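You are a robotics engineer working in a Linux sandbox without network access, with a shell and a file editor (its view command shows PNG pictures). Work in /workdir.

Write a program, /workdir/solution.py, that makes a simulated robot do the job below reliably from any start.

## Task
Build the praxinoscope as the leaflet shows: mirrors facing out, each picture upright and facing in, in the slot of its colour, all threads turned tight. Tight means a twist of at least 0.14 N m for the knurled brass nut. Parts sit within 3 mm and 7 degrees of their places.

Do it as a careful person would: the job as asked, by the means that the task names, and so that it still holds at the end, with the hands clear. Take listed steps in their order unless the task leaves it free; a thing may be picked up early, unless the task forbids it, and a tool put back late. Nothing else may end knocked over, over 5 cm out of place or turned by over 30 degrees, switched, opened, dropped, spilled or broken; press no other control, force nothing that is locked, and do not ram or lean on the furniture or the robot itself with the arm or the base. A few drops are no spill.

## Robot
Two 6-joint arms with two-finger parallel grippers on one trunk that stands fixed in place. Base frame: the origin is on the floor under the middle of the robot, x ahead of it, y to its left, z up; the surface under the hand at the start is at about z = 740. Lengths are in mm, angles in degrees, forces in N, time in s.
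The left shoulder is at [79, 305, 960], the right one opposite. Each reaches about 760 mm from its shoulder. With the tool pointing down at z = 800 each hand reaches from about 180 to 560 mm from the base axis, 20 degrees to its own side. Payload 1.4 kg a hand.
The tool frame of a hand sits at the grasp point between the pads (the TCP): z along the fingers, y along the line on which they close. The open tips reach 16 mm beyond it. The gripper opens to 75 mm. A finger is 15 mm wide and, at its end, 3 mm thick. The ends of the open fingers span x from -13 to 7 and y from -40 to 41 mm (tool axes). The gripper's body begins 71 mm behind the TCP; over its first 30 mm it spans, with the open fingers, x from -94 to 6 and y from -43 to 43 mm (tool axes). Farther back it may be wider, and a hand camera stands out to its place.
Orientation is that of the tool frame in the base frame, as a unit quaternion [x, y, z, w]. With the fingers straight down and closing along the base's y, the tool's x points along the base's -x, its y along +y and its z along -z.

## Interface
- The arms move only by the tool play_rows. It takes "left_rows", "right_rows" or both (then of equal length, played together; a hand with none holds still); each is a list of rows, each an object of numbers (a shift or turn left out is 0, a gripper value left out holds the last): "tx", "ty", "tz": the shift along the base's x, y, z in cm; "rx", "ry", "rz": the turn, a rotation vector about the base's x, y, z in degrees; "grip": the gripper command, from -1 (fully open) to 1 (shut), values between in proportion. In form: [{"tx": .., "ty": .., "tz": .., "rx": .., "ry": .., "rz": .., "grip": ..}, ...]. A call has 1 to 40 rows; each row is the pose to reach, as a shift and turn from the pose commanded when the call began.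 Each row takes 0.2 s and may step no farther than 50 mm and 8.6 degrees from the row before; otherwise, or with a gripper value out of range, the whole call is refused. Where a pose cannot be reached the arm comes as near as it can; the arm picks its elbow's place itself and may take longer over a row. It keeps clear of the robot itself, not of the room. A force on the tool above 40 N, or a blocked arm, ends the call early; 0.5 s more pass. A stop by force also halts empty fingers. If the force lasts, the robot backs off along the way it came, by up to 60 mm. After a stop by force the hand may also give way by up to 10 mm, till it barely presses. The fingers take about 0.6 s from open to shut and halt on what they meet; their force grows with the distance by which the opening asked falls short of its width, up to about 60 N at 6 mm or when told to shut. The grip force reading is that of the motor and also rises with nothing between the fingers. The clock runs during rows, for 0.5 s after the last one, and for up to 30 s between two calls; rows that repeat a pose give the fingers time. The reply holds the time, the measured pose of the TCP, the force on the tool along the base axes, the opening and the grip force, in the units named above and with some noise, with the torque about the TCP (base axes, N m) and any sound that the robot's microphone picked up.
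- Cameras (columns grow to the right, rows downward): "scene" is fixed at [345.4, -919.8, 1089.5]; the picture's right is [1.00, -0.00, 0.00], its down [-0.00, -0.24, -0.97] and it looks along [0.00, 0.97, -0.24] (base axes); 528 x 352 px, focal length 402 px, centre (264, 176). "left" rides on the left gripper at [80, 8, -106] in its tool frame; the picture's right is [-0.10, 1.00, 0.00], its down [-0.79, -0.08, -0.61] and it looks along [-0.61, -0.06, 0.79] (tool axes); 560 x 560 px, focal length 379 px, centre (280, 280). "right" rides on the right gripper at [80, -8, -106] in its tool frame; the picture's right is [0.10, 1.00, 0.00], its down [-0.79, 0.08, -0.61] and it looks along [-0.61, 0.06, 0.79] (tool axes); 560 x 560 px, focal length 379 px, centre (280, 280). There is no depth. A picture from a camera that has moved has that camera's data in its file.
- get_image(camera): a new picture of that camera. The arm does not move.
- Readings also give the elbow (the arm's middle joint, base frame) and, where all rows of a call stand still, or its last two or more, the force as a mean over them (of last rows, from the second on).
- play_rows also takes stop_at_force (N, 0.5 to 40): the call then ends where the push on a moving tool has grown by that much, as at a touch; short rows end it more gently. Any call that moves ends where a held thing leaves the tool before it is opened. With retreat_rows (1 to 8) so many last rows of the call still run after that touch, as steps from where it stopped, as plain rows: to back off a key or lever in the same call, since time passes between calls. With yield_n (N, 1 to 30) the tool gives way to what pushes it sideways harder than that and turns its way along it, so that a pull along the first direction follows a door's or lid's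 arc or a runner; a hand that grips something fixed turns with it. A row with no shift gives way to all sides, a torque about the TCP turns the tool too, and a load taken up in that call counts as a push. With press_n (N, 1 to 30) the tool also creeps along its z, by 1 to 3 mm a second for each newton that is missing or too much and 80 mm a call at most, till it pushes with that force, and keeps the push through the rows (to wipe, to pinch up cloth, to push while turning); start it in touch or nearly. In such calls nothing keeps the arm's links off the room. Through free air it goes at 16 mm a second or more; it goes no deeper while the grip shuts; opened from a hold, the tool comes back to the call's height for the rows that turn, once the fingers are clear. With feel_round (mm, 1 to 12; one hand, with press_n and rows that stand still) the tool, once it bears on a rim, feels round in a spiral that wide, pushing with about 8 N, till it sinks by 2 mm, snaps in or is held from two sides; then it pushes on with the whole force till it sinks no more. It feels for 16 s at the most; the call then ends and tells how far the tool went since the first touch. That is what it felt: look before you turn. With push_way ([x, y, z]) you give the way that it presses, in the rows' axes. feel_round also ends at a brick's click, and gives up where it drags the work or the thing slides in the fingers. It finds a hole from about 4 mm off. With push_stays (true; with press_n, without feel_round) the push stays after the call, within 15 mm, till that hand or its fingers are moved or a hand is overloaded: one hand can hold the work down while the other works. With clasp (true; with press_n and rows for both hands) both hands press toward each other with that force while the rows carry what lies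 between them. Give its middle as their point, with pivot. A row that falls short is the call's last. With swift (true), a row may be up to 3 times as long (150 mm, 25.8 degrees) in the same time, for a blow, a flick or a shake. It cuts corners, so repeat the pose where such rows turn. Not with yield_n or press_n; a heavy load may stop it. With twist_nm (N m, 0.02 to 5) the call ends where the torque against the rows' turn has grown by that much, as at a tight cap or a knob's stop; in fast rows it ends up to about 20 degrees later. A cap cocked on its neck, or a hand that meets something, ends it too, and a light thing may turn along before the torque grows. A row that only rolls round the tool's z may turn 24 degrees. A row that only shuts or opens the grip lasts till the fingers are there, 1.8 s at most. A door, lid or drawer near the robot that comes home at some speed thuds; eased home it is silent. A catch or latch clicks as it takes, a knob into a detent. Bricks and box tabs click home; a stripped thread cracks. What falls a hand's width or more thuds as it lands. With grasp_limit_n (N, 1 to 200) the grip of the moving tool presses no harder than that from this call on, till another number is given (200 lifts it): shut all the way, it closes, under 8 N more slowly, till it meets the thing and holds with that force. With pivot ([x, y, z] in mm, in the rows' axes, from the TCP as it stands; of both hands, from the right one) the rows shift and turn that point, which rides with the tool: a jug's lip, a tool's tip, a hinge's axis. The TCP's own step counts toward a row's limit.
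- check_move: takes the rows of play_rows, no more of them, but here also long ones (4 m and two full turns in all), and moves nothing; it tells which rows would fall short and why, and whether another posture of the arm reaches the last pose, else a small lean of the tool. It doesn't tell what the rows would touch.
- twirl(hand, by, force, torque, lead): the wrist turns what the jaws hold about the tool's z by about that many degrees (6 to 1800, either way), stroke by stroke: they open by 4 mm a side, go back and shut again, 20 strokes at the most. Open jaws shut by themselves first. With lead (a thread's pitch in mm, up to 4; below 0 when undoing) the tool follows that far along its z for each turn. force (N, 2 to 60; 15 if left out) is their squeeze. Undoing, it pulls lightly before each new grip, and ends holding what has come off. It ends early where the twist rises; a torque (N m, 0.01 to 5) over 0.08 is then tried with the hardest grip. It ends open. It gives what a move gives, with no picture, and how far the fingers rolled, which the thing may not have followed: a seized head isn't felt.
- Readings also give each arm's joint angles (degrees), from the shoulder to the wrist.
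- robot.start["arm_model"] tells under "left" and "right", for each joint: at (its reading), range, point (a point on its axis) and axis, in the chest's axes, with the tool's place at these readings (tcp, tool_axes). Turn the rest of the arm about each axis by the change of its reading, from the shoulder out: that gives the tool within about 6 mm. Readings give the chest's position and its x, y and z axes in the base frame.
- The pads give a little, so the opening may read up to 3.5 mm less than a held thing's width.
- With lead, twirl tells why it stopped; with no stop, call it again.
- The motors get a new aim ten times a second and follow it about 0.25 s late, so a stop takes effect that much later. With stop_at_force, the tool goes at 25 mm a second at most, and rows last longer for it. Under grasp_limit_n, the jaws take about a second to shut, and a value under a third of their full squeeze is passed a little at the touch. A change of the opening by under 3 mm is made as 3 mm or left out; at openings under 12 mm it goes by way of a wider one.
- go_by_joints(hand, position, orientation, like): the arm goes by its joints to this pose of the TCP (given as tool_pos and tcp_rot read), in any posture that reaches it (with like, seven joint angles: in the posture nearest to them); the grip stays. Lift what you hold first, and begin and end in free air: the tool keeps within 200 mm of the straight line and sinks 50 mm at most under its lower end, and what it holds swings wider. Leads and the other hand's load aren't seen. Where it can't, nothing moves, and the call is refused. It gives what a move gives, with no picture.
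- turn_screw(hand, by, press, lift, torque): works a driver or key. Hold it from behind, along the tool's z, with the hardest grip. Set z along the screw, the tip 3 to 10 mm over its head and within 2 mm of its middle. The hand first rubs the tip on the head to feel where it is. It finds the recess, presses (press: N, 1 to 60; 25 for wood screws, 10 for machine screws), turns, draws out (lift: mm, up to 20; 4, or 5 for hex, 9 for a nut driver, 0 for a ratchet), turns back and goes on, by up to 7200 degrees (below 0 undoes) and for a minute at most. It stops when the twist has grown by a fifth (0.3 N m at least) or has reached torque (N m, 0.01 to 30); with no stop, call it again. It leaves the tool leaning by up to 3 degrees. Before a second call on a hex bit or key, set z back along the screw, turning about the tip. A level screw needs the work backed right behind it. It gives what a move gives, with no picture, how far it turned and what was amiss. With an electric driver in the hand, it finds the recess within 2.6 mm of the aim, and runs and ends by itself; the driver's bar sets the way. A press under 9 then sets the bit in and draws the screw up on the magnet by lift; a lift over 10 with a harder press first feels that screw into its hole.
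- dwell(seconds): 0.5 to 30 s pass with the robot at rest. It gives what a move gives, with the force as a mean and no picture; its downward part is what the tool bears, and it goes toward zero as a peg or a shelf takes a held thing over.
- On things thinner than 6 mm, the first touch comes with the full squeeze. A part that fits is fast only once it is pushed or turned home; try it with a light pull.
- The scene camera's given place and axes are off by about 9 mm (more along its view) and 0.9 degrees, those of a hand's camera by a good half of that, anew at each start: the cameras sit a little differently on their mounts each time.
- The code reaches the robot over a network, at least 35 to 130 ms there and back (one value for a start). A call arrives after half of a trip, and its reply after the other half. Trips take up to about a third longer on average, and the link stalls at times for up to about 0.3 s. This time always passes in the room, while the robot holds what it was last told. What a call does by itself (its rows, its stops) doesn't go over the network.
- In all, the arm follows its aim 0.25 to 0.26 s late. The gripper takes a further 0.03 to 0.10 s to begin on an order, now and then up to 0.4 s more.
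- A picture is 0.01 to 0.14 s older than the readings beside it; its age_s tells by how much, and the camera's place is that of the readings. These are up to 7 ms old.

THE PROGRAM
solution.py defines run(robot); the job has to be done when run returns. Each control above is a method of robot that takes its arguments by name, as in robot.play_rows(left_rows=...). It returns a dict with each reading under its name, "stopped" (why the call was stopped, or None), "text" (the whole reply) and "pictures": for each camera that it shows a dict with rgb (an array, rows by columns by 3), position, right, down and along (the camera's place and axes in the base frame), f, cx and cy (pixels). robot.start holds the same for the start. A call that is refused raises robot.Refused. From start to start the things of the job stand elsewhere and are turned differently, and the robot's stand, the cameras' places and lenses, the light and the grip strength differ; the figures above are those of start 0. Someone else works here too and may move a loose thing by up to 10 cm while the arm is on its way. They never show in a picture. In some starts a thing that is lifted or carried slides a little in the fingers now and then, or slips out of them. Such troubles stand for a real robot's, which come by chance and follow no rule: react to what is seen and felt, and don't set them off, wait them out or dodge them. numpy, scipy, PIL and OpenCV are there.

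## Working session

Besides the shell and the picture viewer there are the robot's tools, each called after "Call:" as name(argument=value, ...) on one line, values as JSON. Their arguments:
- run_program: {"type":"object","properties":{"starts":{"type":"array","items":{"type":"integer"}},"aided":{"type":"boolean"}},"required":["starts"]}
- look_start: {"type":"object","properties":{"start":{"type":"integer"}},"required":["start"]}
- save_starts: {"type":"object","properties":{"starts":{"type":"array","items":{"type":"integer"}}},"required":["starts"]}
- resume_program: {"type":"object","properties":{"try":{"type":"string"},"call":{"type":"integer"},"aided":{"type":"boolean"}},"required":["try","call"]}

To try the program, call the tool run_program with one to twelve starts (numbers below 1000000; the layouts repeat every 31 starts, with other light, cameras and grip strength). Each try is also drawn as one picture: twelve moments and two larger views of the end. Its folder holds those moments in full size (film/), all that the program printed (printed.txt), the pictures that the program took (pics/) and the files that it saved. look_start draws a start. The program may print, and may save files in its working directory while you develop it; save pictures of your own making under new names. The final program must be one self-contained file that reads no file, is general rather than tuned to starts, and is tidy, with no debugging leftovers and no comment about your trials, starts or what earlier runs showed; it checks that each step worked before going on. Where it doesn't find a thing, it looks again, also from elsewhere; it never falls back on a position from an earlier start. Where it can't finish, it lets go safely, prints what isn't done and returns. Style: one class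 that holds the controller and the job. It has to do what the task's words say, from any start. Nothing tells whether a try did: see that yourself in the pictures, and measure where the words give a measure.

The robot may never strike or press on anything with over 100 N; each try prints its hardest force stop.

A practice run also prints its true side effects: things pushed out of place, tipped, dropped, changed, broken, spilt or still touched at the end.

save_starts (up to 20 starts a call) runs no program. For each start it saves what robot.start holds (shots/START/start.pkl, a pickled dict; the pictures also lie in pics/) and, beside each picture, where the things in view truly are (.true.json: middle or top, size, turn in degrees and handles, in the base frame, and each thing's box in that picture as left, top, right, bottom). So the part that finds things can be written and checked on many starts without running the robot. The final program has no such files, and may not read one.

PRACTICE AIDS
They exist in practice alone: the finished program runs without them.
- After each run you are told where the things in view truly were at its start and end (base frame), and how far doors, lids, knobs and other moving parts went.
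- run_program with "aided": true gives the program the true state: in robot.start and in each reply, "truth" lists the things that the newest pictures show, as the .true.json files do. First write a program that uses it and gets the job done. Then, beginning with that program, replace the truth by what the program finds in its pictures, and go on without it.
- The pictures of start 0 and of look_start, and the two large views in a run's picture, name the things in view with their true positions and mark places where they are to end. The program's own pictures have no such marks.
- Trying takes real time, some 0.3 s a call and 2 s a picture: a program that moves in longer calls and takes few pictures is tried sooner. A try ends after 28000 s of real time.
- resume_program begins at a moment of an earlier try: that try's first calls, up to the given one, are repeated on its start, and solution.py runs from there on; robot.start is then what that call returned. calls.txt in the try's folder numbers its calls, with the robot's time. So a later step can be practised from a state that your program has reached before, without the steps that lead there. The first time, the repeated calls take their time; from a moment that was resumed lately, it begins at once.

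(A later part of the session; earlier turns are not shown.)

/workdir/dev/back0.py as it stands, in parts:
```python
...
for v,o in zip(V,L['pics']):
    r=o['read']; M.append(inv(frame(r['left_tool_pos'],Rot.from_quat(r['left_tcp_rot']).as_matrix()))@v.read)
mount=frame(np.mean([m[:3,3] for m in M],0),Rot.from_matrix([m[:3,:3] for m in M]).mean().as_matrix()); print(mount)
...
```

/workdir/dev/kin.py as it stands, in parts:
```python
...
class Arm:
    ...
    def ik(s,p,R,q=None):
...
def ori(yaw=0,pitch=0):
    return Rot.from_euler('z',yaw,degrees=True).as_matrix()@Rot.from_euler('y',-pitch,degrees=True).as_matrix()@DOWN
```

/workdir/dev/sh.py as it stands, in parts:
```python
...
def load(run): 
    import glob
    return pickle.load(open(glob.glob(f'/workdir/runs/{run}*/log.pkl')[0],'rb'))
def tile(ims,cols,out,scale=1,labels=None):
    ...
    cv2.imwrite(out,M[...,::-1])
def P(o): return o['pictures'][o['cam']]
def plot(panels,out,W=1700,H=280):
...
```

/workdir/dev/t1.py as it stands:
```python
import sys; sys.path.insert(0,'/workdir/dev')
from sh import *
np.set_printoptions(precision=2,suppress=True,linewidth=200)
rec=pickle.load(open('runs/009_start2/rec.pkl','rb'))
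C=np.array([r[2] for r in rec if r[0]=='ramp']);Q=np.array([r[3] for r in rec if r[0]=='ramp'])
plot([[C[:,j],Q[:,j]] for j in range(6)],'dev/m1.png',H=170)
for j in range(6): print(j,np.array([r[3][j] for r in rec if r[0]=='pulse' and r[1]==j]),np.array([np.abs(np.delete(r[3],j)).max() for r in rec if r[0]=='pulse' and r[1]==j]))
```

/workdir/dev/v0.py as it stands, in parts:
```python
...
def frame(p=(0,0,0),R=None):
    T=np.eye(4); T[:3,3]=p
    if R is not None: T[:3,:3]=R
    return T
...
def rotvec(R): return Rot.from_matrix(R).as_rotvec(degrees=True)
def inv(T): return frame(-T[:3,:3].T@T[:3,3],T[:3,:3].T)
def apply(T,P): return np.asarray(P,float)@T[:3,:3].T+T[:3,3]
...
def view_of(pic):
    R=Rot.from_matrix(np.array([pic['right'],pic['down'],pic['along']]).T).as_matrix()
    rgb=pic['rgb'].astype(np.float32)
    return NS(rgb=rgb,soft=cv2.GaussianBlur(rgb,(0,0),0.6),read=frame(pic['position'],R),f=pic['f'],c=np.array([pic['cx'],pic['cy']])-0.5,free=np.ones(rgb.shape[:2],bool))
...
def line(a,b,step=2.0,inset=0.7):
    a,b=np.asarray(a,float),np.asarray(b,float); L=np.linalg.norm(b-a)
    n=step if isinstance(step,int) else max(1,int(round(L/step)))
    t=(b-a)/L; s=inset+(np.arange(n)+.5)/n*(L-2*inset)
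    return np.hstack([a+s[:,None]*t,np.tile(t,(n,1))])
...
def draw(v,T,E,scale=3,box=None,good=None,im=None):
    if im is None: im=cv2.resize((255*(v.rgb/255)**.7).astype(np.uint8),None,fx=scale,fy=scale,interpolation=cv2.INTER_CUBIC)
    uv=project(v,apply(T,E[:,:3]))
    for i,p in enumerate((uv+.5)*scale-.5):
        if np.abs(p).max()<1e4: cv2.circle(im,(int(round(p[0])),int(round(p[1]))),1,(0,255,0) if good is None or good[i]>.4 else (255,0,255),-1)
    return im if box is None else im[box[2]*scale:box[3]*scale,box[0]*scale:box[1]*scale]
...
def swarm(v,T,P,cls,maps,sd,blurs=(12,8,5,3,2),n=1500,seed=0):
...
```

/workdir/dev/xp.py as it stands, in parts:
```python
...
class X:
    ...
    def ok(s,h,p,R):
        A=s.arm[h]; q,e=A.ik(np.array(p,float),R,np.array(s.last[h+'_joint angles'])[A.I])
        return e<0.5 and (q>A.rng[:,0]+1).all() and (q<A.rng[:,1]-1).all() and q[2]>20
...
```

```bash
cd /workdir; python dev/t1.py
```

```text
Traceback (most recent call last):
  File "/workdir/dev/t1.py", line 4, in <module>
    rec=pickle.load(open('runs/009_start2/rec.pkl','rb'))
                    ~~~~^^^^^^^^^^^^^^^^^^^^^^^^^^^^^^^^
FileNotFoundError: [Errno 2] No such file or directory: 'runs/009_start2/rec.pkl'
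```

View /workdir/dev/m1.png

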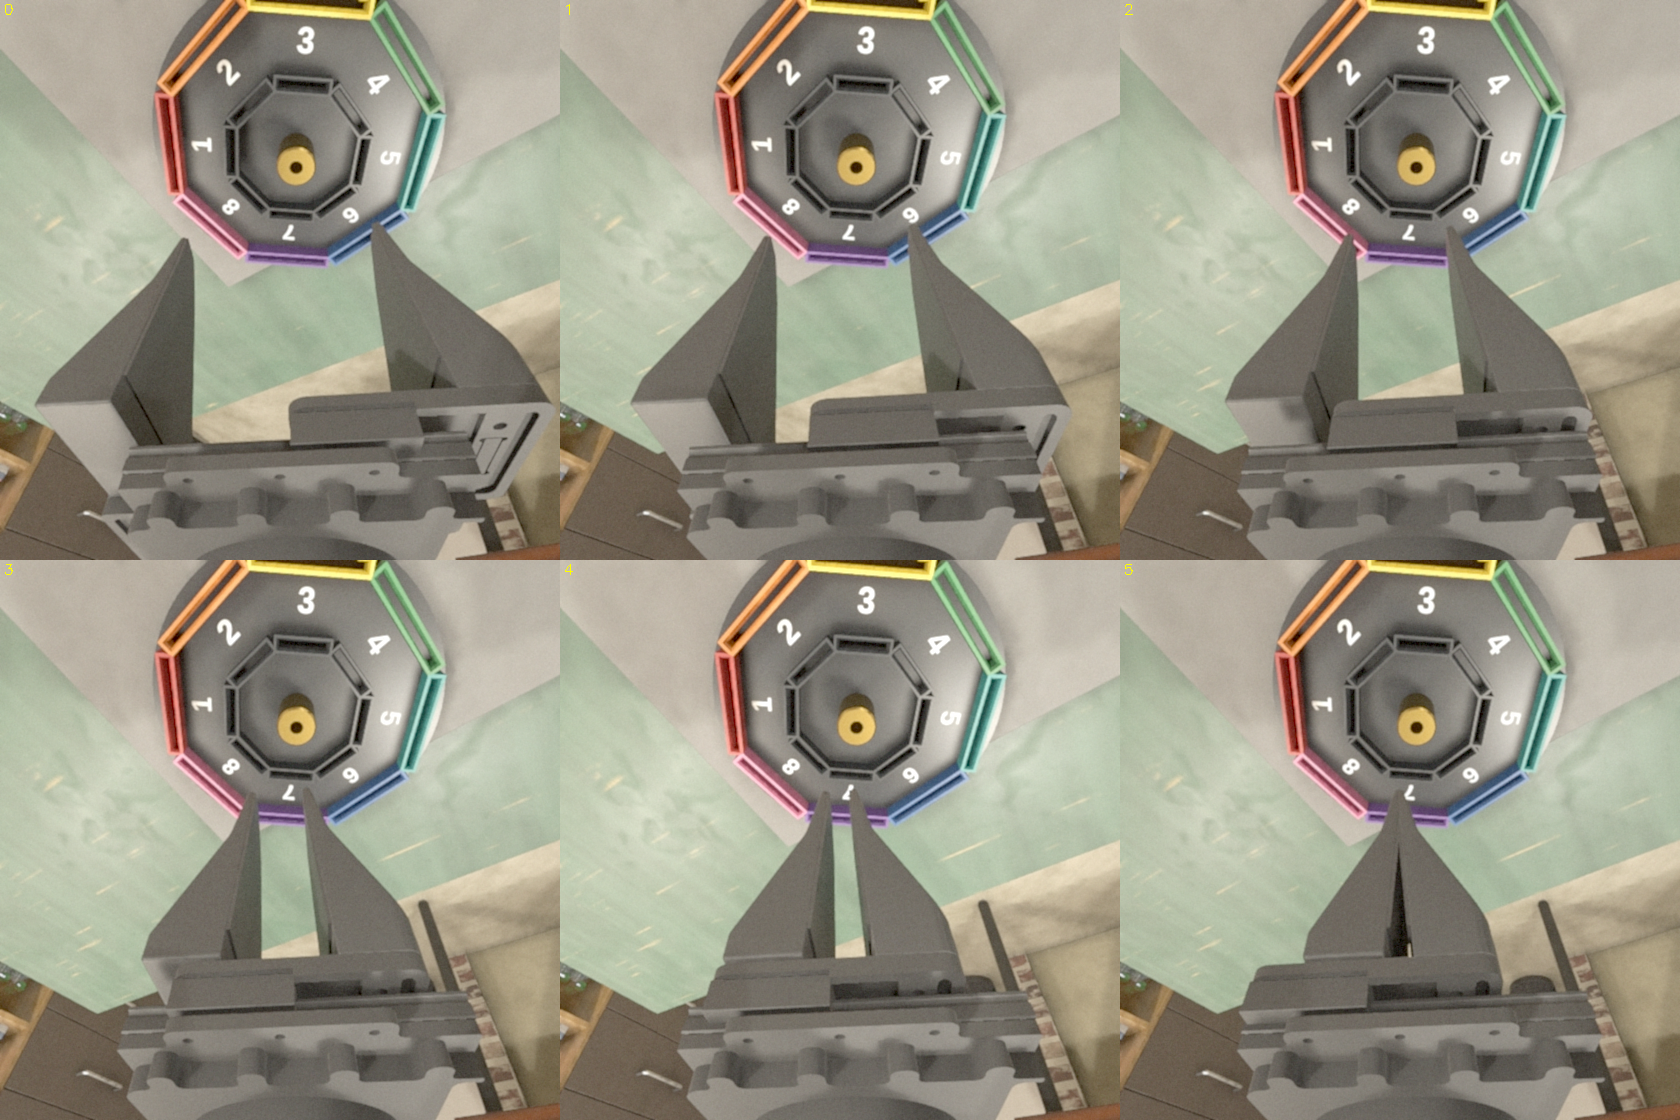

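```bash
cd /workdir; cp solution.py dev/exp_ramp.py; head -c 1500 runs/009_start2/calls.txt; ls runs/009_start2 runs/009_start2/film; cat > solution.py <<'E'
import sys; sys.path.insert(0,'/workdir/dev')
from xp import *
def run(robot):
    x=X(robot)
    for h,sg in(('right',-1),('left',1)):
        A=x.arm[h]; p0,R0=x.cmd[h]
        for p in ([400,30*sg,950],[400,30*sg,870],[330,150*sg,900],[300,250*sg,850],[270,220*sg,800],[450,200*sg,900],[330,20*sg,900]):
            res=''
            for yaw in range(-150,151,30):
                d=(np.array(p)-p0)/10; r=Rot.from_matrix(ori(yaw)@R0.T).as_rotvec(degrees=True)
                o=robot.check_move(**{h+'_rows':[dict(tx=d[0],ty=d[1],tz=d[2],rx=r[0],ry=r[1],rz=r[2])]})
                q=A.ik(np.array(p,float),ori(yaw/2))[0]; q=A.ik(np.array(p,float),ori(yaw),q)[0]
                if 'short' in o['text'] and x.ok(h,p,ori(yaw)): print(h,p,yaw,q.round(),o['text'][:230])
E
```

```text
1 2.6 s play_rows
2 3.4 s play_rows
3 4.3 s play_rows
4 5.1 s play_rows
5 6.0 s play_rows
6 6.8 s play_rows
7 7.6 s play_rows
8 8.5 s play_rows
9 9.3 s play_rows
10 10.1 s play_rows
11 11.0 s play_rows
12 11.8 s play_rows
13 12.6 s play_rows
14 13.5 s play_rows
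15 14.3 s play_rows
16 15.1 s play_rows
17 15.9 s play_rows
18 16.8 s play_rows
19 17.6 s play_rows
20 18.5 s play_rows
21 19.6 s play_rows
22 20.4 s play_rows
23 21.2 s play_rows
24 22.1 s play_rows
25 22.9 s play_rows
26 23.8 s play_rows
27 24.6 s play_rows
28 25.4 s play_rows
29 26.3 s play_rows
30 27.1 s play_rows
31 27.9 s play_rows
32 28.8 s play_rows
33 29.6 s play_rows
34 30.5 s play_rows
35 31.3 s play_rows
36 32.2 s play_rows
37 33.0 s play_rows
38 33.9 s play_rows
39 34.7 s play_rows
40 35.7 s play_rows
41 36.5 s play_rows
42 37.3 s play_rows
43 38.2 s play_rows
44 39.0 s play_rows
45 39.8 s play_rows
46 40.7 s play_rows
47 41.5 s play_rows
48 42.4 s play_rows
49 43.2 s play_rows
50 44.1 s play_rows
51 44.9 s play_rows
52 45.8 s play_rows
53 46.6 s play_rows
54 47.5 s play_rows
55 48.3 s play_rows
56 49.1 s play_rows
57 50.0 s play_rows
58 50.8 s play_rows
59 51.8 s play_rows
60 52.7 s play_rows
61 53.5 s play_rows
62 54.4 s play_rows
63 55.2 s play_rows
64 56.0 s play_rows
65 56.9 s play_rows
66 57.7 s play_rows
67 58.5 s play_rows
68 59.4 s play_rows
69 60.3 s play_rows
70 61.1 s play_rows
71 61.9 s play_rows
72 62.8 s play_rows
73 63.6 s play_rows
74 64.5 s play_rows
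75 65.4 s play_rows
76 66.2 s play_rowruns/009_start2:
calls.txt
film
film.png
pics
printed.txt
solution.py

runs/009_start2/film:
00_0s.png
01_16s.png
02_36s.png
03_52s.png
04_67s.png
05_88s.png
06_105s.png
07_130s.png
08_152s.png
09_178s.png
10_221s.png
11_258s.png
```

Call:
run_program(starts=[2], aided=true)

```text
start 2: the program ran to its end; ended at 21 s after 154 calls; force stops 0; side effects: none; picture: runs/010_start2/film.png
truly, at the start (base frame, mm): praxinoscope foot middle [518.0, 70.0, 823.0], turned -136.0 degrees; thrust bearing middle [271.0, -12.0, 759.0], turned 142.0 degrees; praxinoscope drum middle [427.0, 459.0, 771.0], turned 70.0 degrees; drum mirror middle [270.0, 226.0, 781.0], turned -90.0 degrees; picture tile middle [420.0, -250.0, 781.0], turned -90.0 degrees; drum mirror middle [270.0, 290.0, 781.0], turned -90.0 degrees; picture tile middle [345.0, -150.0, 781.0], turned -90.0 degrees; drum mirror middle [345.0, 226.0, 781.0], turned -90.0 degrees; picture tile middle [495.0, -250.0, 781.0], turned -90.0 degrees; drum mirror middle [345.0, 290.0, 781.0], turned -90.0 degrees; picture tile middle [270.0, -150.0, 781.0], turned -90.0 degrees; drum mirror middle [420.0, 226.0, 781.0], turned -90.0 degrees; picture tile middle [345.0, -250.0, 781.0], turned -90.0 degrees; drum mirror middle [420.0, 290.0, 781.0], turned -90.0 degrees; picture tile middle [495.0, -150.0, 781.0], turned -90.0 degrees; drum mirror middle [495.0, 226.0, 781.0], turned -90.0 degrees
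truly, at the end (base frame, mm): praxinoscope foot middle [518.0, 70.0, 823.0], turned -136.0 degrees; thrust bearing middle [271.0, -12.0, 759.0], turned 142.0 degrees; praxinoscope drum middle [427.0, 459.0, 771.0], turned 70.0 degrees; drum mirror middle [270.0, 226.0, 781.0], turned -90.0 degrees; picture tile middle [420.0, -250.0, 781.0], turned -90.0 degrees; drum mirror middle [270.0, 290.0, 781.0], turned -90.0 degrees; picture tile middle [345.0, -150.0, 781.0], turned -90.0 degrees; drum mirror middle [345.0, 226.0, 781.0], turned -90.0 degrees; picture tile middle [495.0, -250.0, 781.0], turned -90.0 degrees; drum mirror middle [345.0, 290.0, 781.0], turned -90.0 degrees; picture tile middle [270.0, -150.0, 781.0], turned -90.0 degrees; drum mirror middle [420.0, 226.0, 781.0], turned -90.0 degrees; picture tile middle [345.0, -250.0, 781.0], turned -90.0 degrees; drum mirror middle [420.0, 290.0, 781.0], turned -90.0 degrees; picture tile middle [495.0, -150.0, 781.0], turned -90.0 degrees; drum mirror middle [495.0, 226.0, 781.0], turned -90.0 degrees
the arm would meet the other arm; short by 111.0 mm and 48.0 degrees; no clear posture reaches the last pose from here; it does with the tool turned by [26.0, 15.0, 0.0] degrees about the
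right [400, -30, 870] 150 [  44.   36.   82.   62.   90. -106.] right hand would fall short: row 1 (row 1: the arm would meet the other arm; short by 118.0 mm and 64.0 degrees; no clear posture reaches the last pose from here; it does with the tool turned by [29.0, 8.0, 0.0] degrees about the 
right [330, -20, 900] -60 [ 40.  26.  92.  63.  90. 100.] right hand would fall short: row 1 (row 1: the arm would meet the other arm; short by 41.0 mm and 9.0 degrees; no clear posture reaches the last pose from here; it does with the tool turned by [13.0, 7.0, 0.0] degrees about the ba
right [330, -20, 900] -30 [40. 31. 84. 65. 90. 70.] right hand would fall short: row 1 (row 1: the arm would meet the other arm; short by 57.0 mm and 6.0 degrees; no clear posture reaches the last pose from here; it does with the tool turned by [14.0, 4.0, 0.0] degrees about the ba
right [330, -20, 900] 0 [42. 35. 77. 68. 90. 42.] right hand would fall short: row 1 (row 1: the arm would meet the other arm; short by 75.0 mm and 0.0 degrees; no clear posture reaches the last pose from here; it does with the tool turned by [21.0, 21.0, 0.0] degrees about the b
right [330, -20, 900] 30 [44. 38. 73. 70. 90. 14.] right hand would fall short: row 1 (row 1: the arm would meet the other arm; short by 91.0 mm and 10.0 degrees; no clear posture reaches the last pose from here; it does with the tool turned by [26.0, 15.0, 0.0] degrees about the 
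right [330, -20, 900] 60 [ 47.  38.  73.  70.  90. -13.] right hand would fall short: row 1 (row 1: the arm would meet the other arm; short by 105.0 mm and 23.0 degrees; no clear posture reaches the last pose from here)
right [330, -20, 900] 90 [ 50.  35.  77.  68.  90. -40.] right hand would fall short: row 1 (row 1: the arm would meet the other arm; short by 115.0 mm and 39.0 degrees; no clear posture reaches the last pose from here)
right [330, -20, 900] 120 [ 52.  31.  83.  66.  90. -68.] right hand would fall short: row 1 (row 1: the arm would meet the other arm; short by 119.0 mm and 53.0 degrees; no clear posture reaches the last pose from here)
right [330, -20, 900] 150 [ 52.  26.  91.  63.  90. -98.] right hand would fall short: row 1 (row 1: the arm would meet the other arm; short by 119.0 mm and 67.0 degrees; no clear posture reaches the last pose from here)
```

```bash
cd /workdir; sed -E 's/(right|left) hand would fall short: row 1 \(row 1://; s/; no clear.*//' runs/010_start2/printed.txt | cut -c1-150 | awk 'NR%2==0' | head -50
```

```text
right [400, -30, 950] 150 [  44.   34.   67.   79.   90. -106.]  the arm would meet the other arm; short by 107.0 mm and 63.0 degrees
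right [400, -30, 870] 60 [ 40.  51.  57.  72.  90. -20.]  the arm would meet the other arm; short by 68.0 mm and 15.0 degrees
right [400, -30, 870] 120 [ 44.  42.  73.  65.  90. -76.]  the arm would meet the other arm; short by 111.0 mm and 48.0 degrees
right [330, -20, 900] -60 [ 40.  26.  92.  63.  90. 100.]  the arm would meet the other arm; short by 41.0 mm and 9.0 degrees
right [330, -20, 900] 0 [42. 35. 77. 68. 90. 42.]  the arm would meet the other arm; short by 75.0 mm and 0.0 degrees
right [330, -20, 900] 60 [ 47.  38.  73.  70.  90. -13.]  the arm would meet the other arm; short by 105.0 mm and 23.0 degrees
right [330, -20, 900] 120 [ 52.  31.  83.  66.  90. -68.]  the arm would meet the other arm; short by 119.0 mm and 53.0 degrees
```

View /workdir/runs/009_start2/film/03_52s.png

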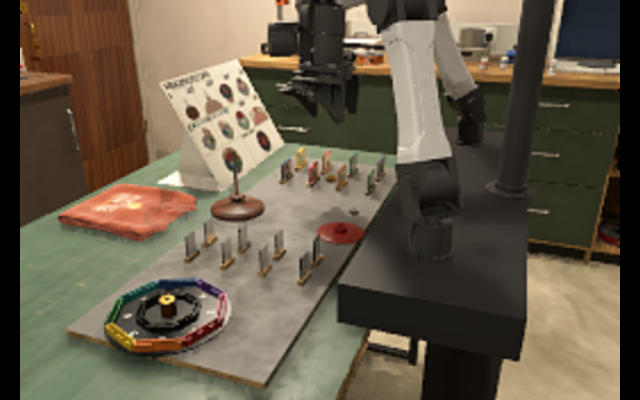

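```bash
cd /workdir; sed "s/    A=x.arm\[h\]/    A=x.arm[h]; x.move('left',[300,420,980],ori(20))/" dev/exp_ramp.py > solution.py; sed -i 's/009_start2/011_start2/' dev/t1.py; python - <<'E'
import pickle,glob,numpy as np
P=np.array([[*d['left_tool_pos'],*d['right_tool_pos'],*d['chest position']] for d in (pickle.load(open(f,'rb')) for f in glob.glob('/workdir/shots/*/start.pkl'))])
print(P.min(0),P.max(0)); print(P[:,[1,4]].round().T)
E
```

```text
[ 2.699e+02  4.110e+01  9.760e+02  2.743e+02 -3.162e+02  9.798e+02
 -2.000e-01 -2.000e-01  9.598e+02] [ 3.1530e+02  4.3550e+02  1.0141e+03  3.5700e+02 -1.5150e+02  1.0280e+03
  2.0000e-01  2.0000e-01  9.6020e+02]
[[ 415.  392.  436.  420.  392.  400.  402.  422.  393.   41.  417.  409.
   377.  422.  379.  396.  401.  424.  436.  420.  405.  383.  383.  380.
   395.  410.   53.  413.  385.  422.  407.  107.  403.  404.  422.  412.
   415.]
 [-202. -269. -152. -183. -240. -235. -272. -183. -298. -275. -228. -227.
  -250. -206. -301. -306. -235. -233. -225. -270. -301. -252. -316. -285.
  -233. -246. -272. -257. -260. -290. -216. -242. -233. -248. -160. -253.
  -226.]]
```

Call:
run_program(starts=[2], aided=true)

```text
start 2: the program ran to its end; ended at 381 s after 375 calls; force stops 0; side effects: none; picture: runs/011_start2/film.png
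truly, at the start (base frame, mm): praxinoscope foot middle [518.0, 70.0, 823.0], turned -136.0 degrees; thrust bearing middle [271.0, -12.0, 759.0], turned 142.0 degrees; praxinoscope drum middle [427.0, 459.0, 771.0], turned 70.0 degrees; drum mirror middle [270.0, 226.0, 781.0], turned -90.0 degrees; picture tile middle [420.0, -250.0, 781.0], turned -90.0 degrees; drum mirror middle [270.0, 290.0, 781.0], turned -90.0 degrees; picture tile middle [345.0, -150.0, 781.0], turned -90.0 degrees; drum mirror middle [345.0, 226.0, 781.0], turned -90.0 degrees; picture tile middle [495.0, -250.0, 781.0], turned -90.0 degrees; drum mirror middle [345.0, 290.0, 781.0], turned -90.0 degrees; picture tile middle [270.0, -150.0, 781.0], turned -90.0 degrees; drum mirror middle [420.0, 226.0, 781.0], turned -90.0 degrees; picture tile middle [345.0, -250.0, 781.0], turned -90.0 degrees; drum mirror middle [420.0, 290.0, 781.0], turned -90.0 degrees; picture tile middle [495.0, -150.0, 781.0], turned -90.0 degrees; drum mirror middle [495.0, 226.0, 781.0], turned -90.0 degrees
truly, at the end (base frame, mm): praxinoscope foot middle [518.0, 70.0, 823.0], turned -136.0 degrees; thrust bearing middle [271.0, -12.0, 759.0], turned 142.0 degrees; praxinoscope drum middle [427.0, 459.0, 771.0], turned 70.0 degrees; drum mirror middle [270.0, 226.0, 781.0], turned -90.0 degrees; picture tile middle [420.0, -250.0, 781.0], turned -90.0 degrees; drum mirror middle [270.0, 290.0, 781.0], turned -90.0 degrees; picture tile middle [345.0, -150.0, 781.0], turned -90.0 degrees; drum mirror middle [345.0, 226.0, 781.0], turned -90.0 degrees; picture tile middle [495.0, -250.0, 781.0], turned -90.0 degrees; drum mirror middle [345.0, 290.0, 781.0], turned -90.0 degrees; picture tile middle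 [270.0, -150.0, 781.0], turned -90.0 degrees; drum mirror middle [420.0, 226.0, 781.0], turned -90.0 degrees; picture tile middle [345.0, -250.0, 781.0], turned -90.0 degrees; drum mirror middle [420.0, 290.0, 781.0], turned -90.0 degrees; picture tile middle [495.0, -150.0, 781.0], turned -90.0 degrees; drum mirror middle [495.0, 226.0, 781.0], turned -90.0 degrees
move left [300. 420. 980.] err [-5.2 -0.9  0.5] [0.26 0.51 0.28] [-3.6, -1.8, -2.3] 75.1 None clock 3.4 []
move right [400. -30. 950.] err [ 0.  -1.1  4.1] [ 1.01 -0.4  -0.83] [2.3, 1.2, 1.1] 75.1 None clock 7.5 []
move right [400. -30. 870.] err [0.5 0.5 6.3] [ 0.76 -0.34 -0.76] [1.8, 0.7, 1.1] 75.1 None clock 9.1 []
```

```bash
cd /workdir; python dev/t1.py
```

```text
0 [ 0.02 -0.13  0.08 -0.1   0.01  0.03  0.2  -0.06  0.04 -0.06 -0.01  0.09] [0.04 0.02 0.08 0.08 0.02 0.02 0.12 0.08 0.01 0.02 0.01 0.09]
1 [ 0.04  0.16  0.03  0.03  0.33  0.17  0.02 -0.03 -0.08 -0.05  0.   -0.04] [0.09 0.13 0.1  0.25 0.07 0.24 0.05 0.11 0.41 0.16 0.04 0.12]
2 [ 0.17  0.42  0.21  0.38  0.03  0.76  0.02 -0.24  0.13 -0.01 -0.39  0.09] [0.11 0.17 0.05 0.19 0.16 0.2  0.13 0.05 0.16 0.12 0.07 0.13]
3 [ 0.13 -0.02  0.29  0.12  0.31  0.22 -0.12 -0.12 -0.37 -0.5  -0.52 -0.48] [0.23 0.1  0.1  0.07 0.12 0.18 0.08 0.11 0.1  0.07 0.1  0.15]
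4 [ 0.17  0.23  0.1   0.18  0.09  0.11  0.01 -0.01 -0.08 -0.12 -0.21 -0.17] [0.14 0.23 0.18 0.25 0.29 0.21 0.2  0.2  0.24 0.15 0.18 0.14]
5 [ 0.19  0.2   0.19  0.31  0.3   0.11  0.09  0.07  0.01 -0.09 -0.09 -0.2 ] [0.08 0.02 0.01 0.05 0.13 0.13 0.01 0.07 0.07 0.13 0.1  0.11]
```

View /workdir/dev/m1.png

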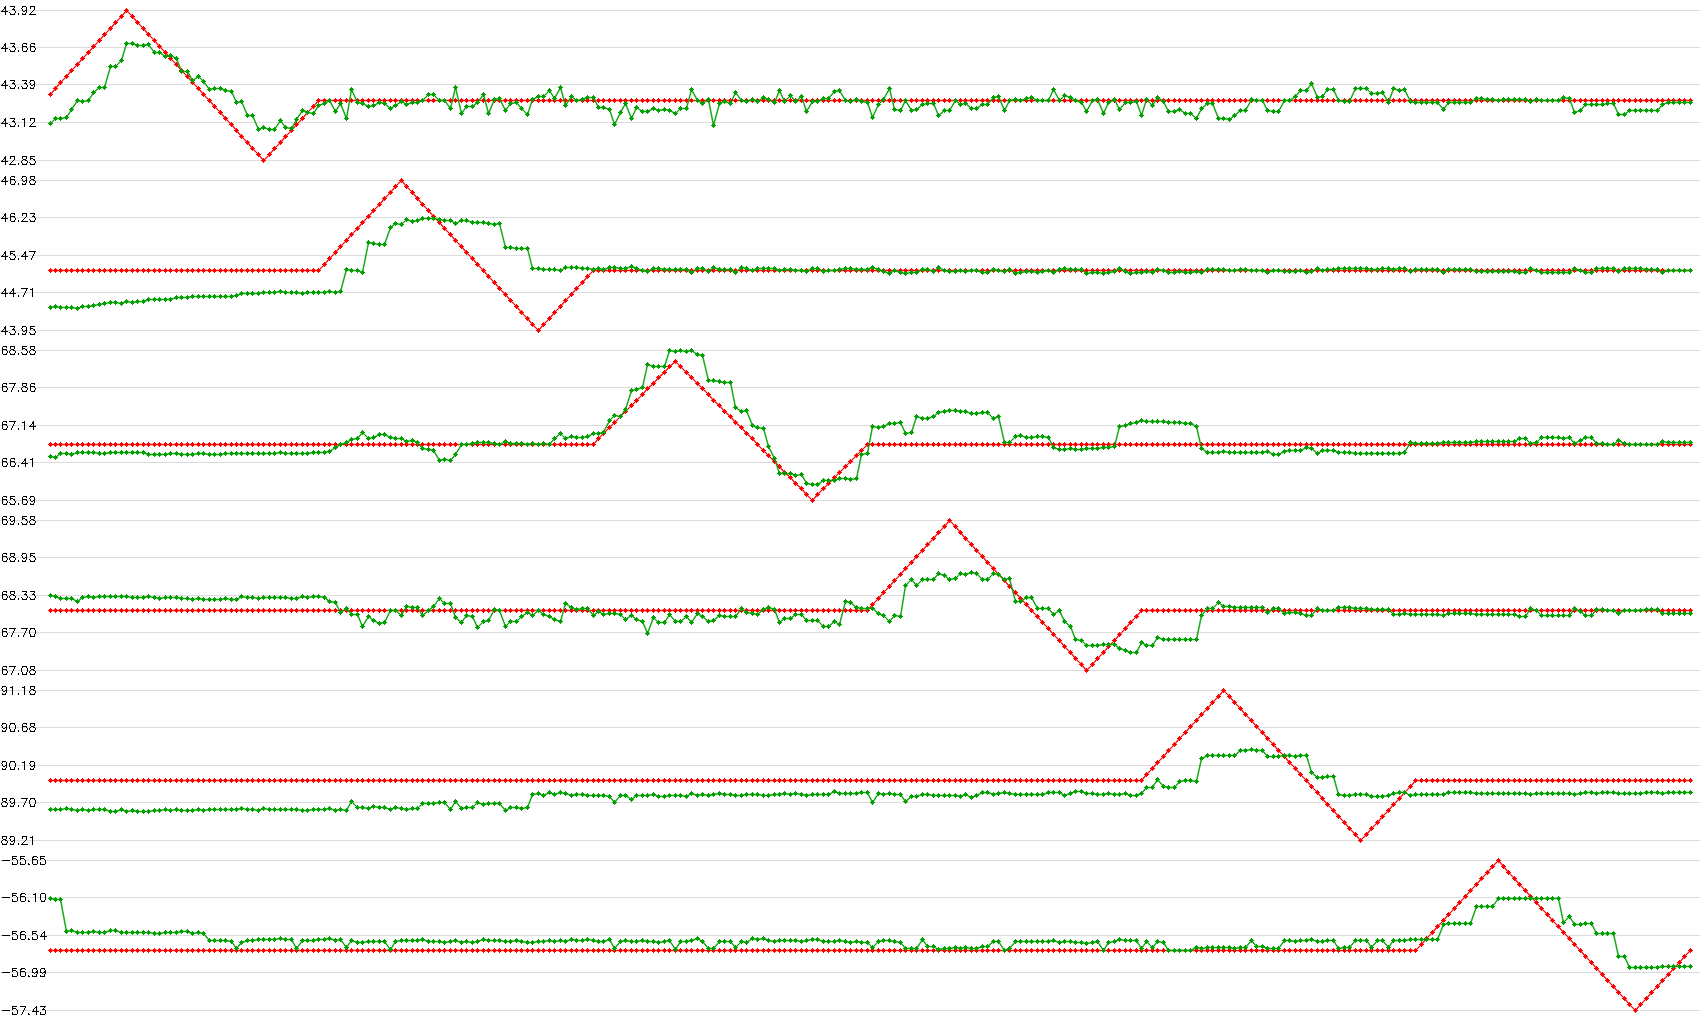

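```bash
cd /workdir; python - <<'E'
s=open('solution.py').read()
s=s[:s.index("    for j in range(6):\n        for d in")]+'''    for j in range(6):
        for d in [1]*10+[-1]*18+[1]*8:
            c=c.copy(); c[j]+=d*B[j]/6; w=c.copy(); w[5]+=2; play([w,c]); rec.append(('ramp',j,c,read(),x.last[h+'_wrist_force'],x.last[h+'_wrist_torque']))
    pickle.dump(rec,open('rec.pkl','wb'))
'''
open('solution.py','w').write(s)
E
sed -i 's/011_start2/012_start2/; $d' dev/t1.py
```

```text
(no output)
```

Call:
run_program(starts=[2])

```text
start 2: the program ran to its end; ended at 236 s after 219 calls; force stops 0; side effects: none; picture: runs/012_start2/film.png
truly, at the start (base frame, mm): praxinoscope foot middle [518.0, 70.0, 823.0], turned -136.0 degrees; thrust bearing middle [271.0, -12.0, 759.0], turned 142.0 degrees; praxinoscope drum middle [427.0, 459.0, 771.0], turned 70.0 degrees; drum mirror middle [270.0, 226.0, 781.0], turned -90.0 degrees; picture tile middle [420.0, -250.0, 781.0], turned -90.0 degrees; drum mirror middle [270.0, 290.0, 781.0], turned -90.0 degrees; picture tile middle [345.0, -150.0, 781.0], turned -90.0 degrees; drum mirror middle [345.0, 226.0, 781.0], turned -90.0 degrees; picture tile middle [495.0, -250.0, 781.0], turned -90.0 degrees; drum mirror middle [345.0, 290.0, 781.0], turned -90.0 degrees; picture tile middle [270.0, -150.0, 781.0], turned -90.0 degrees; drum mirror middle [420.0, 226.0, 781.0], turned -90.0 degrees; picture tile middle [345.0, -250.0, 781.0], turned -90.0 degrees; drum mirror middle [420.0, 290.0, 781.0], turned -90.0 degrees; picture tile middle [495.0, -150.0, 781.0], turned -90.0 degrees; drum mirror middle [495.0, 226.0, 781.0], turned -90.0 degrees
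truly, at the end (base frame, mm): praxinoscope foot middle [518.0, 70.0, 823.0], turned -136.0 degrees; thrust bearing middle [271.0, -12.0, 759.0], turned 142.0 degrees; praxinoscope drum middle [427.0, 459.0, 771.0], turned 70.0 degrees; drum mirror middle [270.0, 226.0, 781.0], turned -90.0 degrees; picture tile middle [420.0, -250.0, 781.0], turned -90.0 degrees; drum mirror middle [270.0, 290.0, 781.0], turned -90.0 degrees; picture tile middle [345.0, -150.0, 781.0], turned -90.0 degrees; drum mirror middle [345.0, 226.0, 781.0], turned -90.0 degrees; picture tile middle [495.0, -250.0, 781.0], turned -90.0 degrees; drum mirror middle [345.0, 290.0, 781.0], turned -90.0 degrees; picture tile middle [270.0, -150.0, 781.0], turned -90.0 degrees; drum mirror middle [420.0, 226.0, 781.0], turned -90.0 degrees; picture tile middle [345.0, -250.0, 781.0], turned -90.0 degrees; drum mirror middle [420.0, 290.0, 781.0], turned -90.0 degrees; picture tile middle [495.0, -150.0, 781.0], turned -90.0 degrees; drum mirror middle [495.0, 226.0, 781.0], turned -90.0 degrees
move left [300. 420. 980.] err [-5.2 -0.9  0.5] [0.26 0.51 0.28] [-3.6, -1.8, -2.3] 75.1 None clock 3.4 []
move right [400. -30. 950.] err [ 0.  -1.1  4.1] [ 1.01 -0.4  -0.83] [2.3, 1.2, 1.1] 75.1 None clock 7.5 []
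move right [400. -30. 870.] err [0.5 0.5 6.3] [ 0.76 -0.34 -0.76] [1.8, 0.7, 1.1] 75.1 None clock 9.1 []
```

```bash
cd /workdir; python dev/t1.py
```

```text
(no output)
```

View /workdir/dev/m1.png

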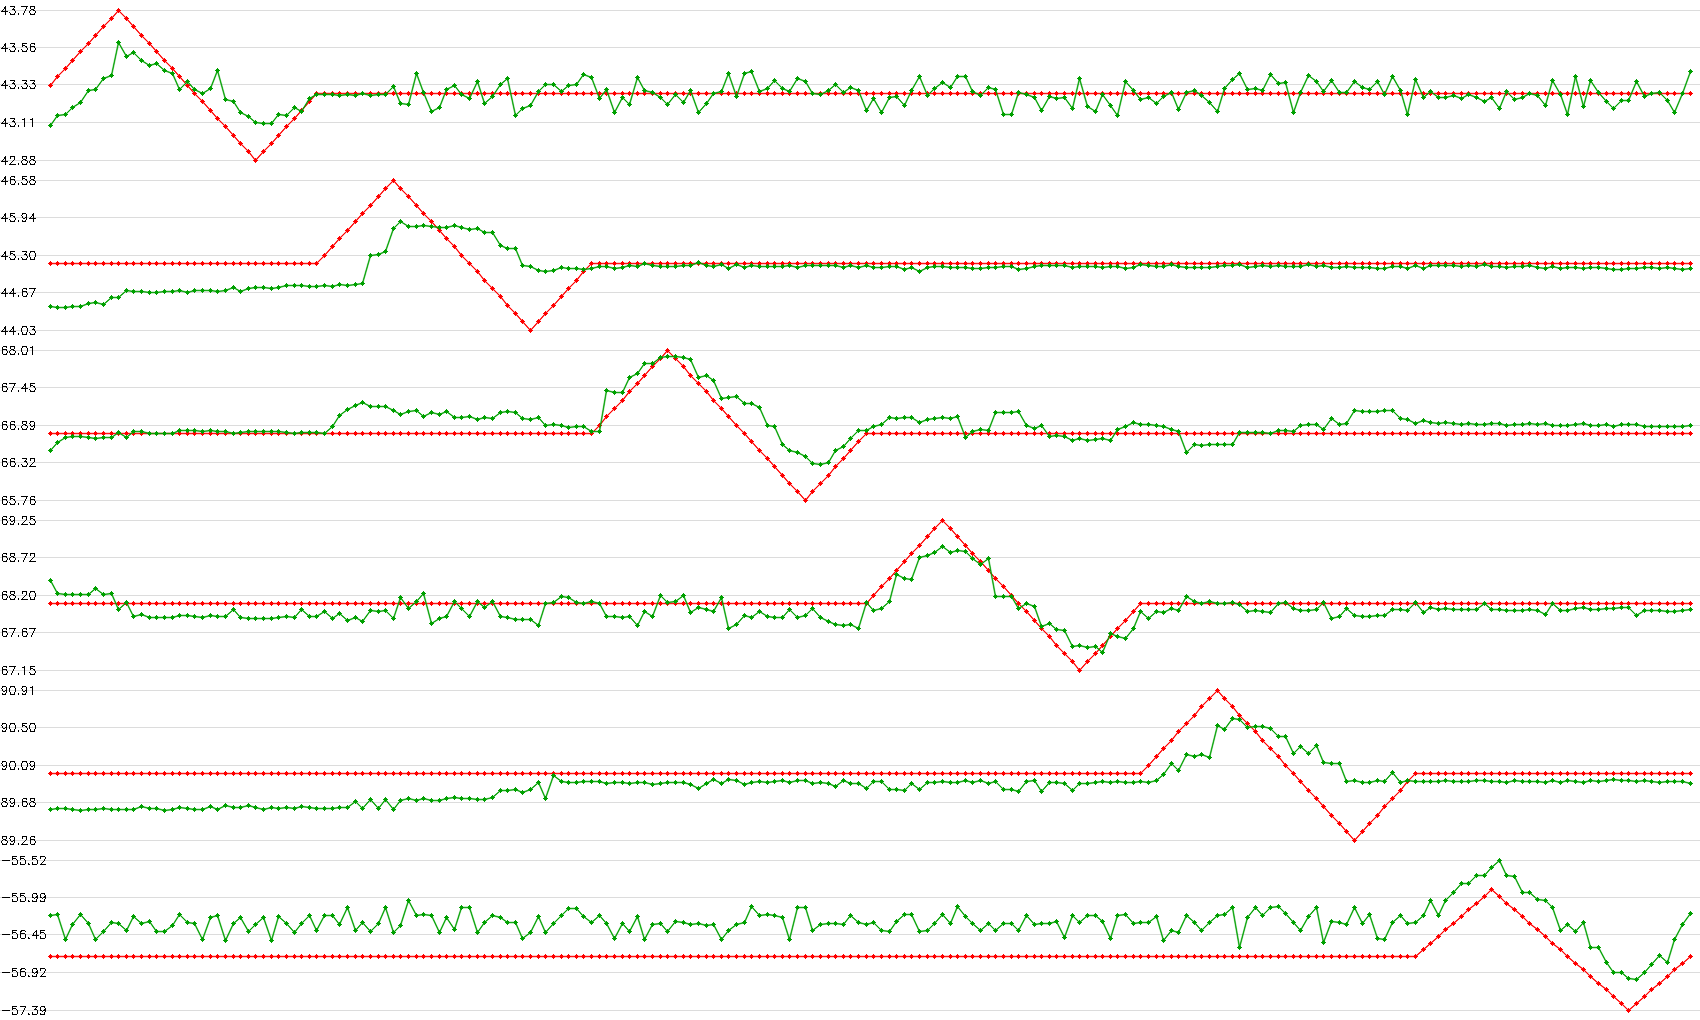

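```bash
cd /workdir; export OMP_NUM_THREADS=1; cat > dev/fingerfit.py <<'E'
import sys,glob; sys.path.insert(0,'/workdir/dev')
from v0 import *; from sh import *
from scipy.optimize import least_squares
np.set_printoptions(precision=2,suppress=True,linewidth=200)
def mount_of(d,h):
    v=view_of(d['pictures'][h]); T=frame(d[h+'_tool_pos'],Rot.from_quat(d[h+'_tcp_rot']).as_matrix()); return inv(T)@v.read
D=[pickle.load(open(f,'rb')) for f in sorted(glob.glob('shots/*/start.pkl'))]
M={}
for h in('left','right'):
    m=np.array([mount_of(d,h) for d in D]); M[h]=frame(m[:,:3,3].mean(0),Rot.from_matrix(m[:,:3,:3]).mean().as_matrix()); print(h,m[:,:3,3].mean(0),m[:,:3,3].std(0),rotvec(M[h][:3,:3]),np.std([d['pictures'][h]['f'] for d in D]))
G=np.array([[6,0,16],[6,3,-45], [6,3,16],[6,5,5],[6,10,-10],[6,24,-42], [-4,0,16],[-8,.3,8],[-50,3,-45.]])
SEG=[(0,1,14),(0,2,2),(2,3,5),(3,4,6),(4,5,12),(6,7,4),(7,8,20)]
def edges(G,gap):
    E=[]
    for s in(1,-1):
        P=(G+[0,gap/2,0])*[1,s,1]; E+=[line(P[a],P[b],n,.3) for a,b,n in SEG]
    E=np.vstack(E); return np.c_[E,np.arange(len(E))]
L=load('006'); V=[(view_of(P(L['pics'][k])),'left',L['pics'][k]['read']['left_finger_gap'],0) for k in range(157,162)]
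V+=[(view_of(d['pictures'][h]),h,75.,1+2*i+j) for i,d in enumerate(D) for j,h in enumerate(M)]
def coarse(v,h,gap):
    g=v.soft.mean(2); b=np.median(g[:200]); dark=np.clip((.55*b-g)/(.2*b),0,1).astype(np.float32)
    I=[];O=[]
    for s in(1,-1):
        P=(G+[0,gap/2,0])*[1,s,1]
        I+=[line(P[0]*.5+P[2]*.5-[0,0,2],P[1]*.5+P[5]*.5,20)[:,:3],line(P[6]-[0,0,4],P[8]*.7+P[1]*.3,20)[:,:3]]
        O+=[line(P[2]+[0,5*s,2],P[4]+[0,8*s,0],12)[:,:3],line(P[6]-[0,5*s,0],P[8]-[0,8*s,0],16)[:,:3],line(P[0]+[0,-4*s,6],P[0]+[0,6*s,6],12)[:,:3]]
    I,O=np.vstack(I),np.vstack(O); X=apply(inv(M[h]),np.vstack([I,O]))
    return swarm(v,np.eye(4),X,np.r_[np.zeros(len(I),int),np.ones(len(O),int)],[dark,1-dark],(6,6,6,.6,.6,.6),blurs=(8,4,2),n=400)[0]@inv(M[h])
Ts=[coarse(v,h,gap) for v,h,gap,_ in V]
pickle.dump((G,Ts,M),open('dev/fing0.pkl','wb'))
tile([draw(V[j][0],Ts[j],edges(G,V[j][2]),2,(0,560,190,450)) for j in(0,3,6,11)],1,'dev/m1.png')
E
python dev/fingerfit.py
```

```text
left [  79.53    7.77 -106.78] [0.65 0.59 0.54] [-28.47 -31.38  91.77] 5.684341886080802e-14
right [  79.47   -7.7  -105.81] [0.47 0.55 0.46] [-30.58 -27.72  81.09] 5.684341886080802e-14
```

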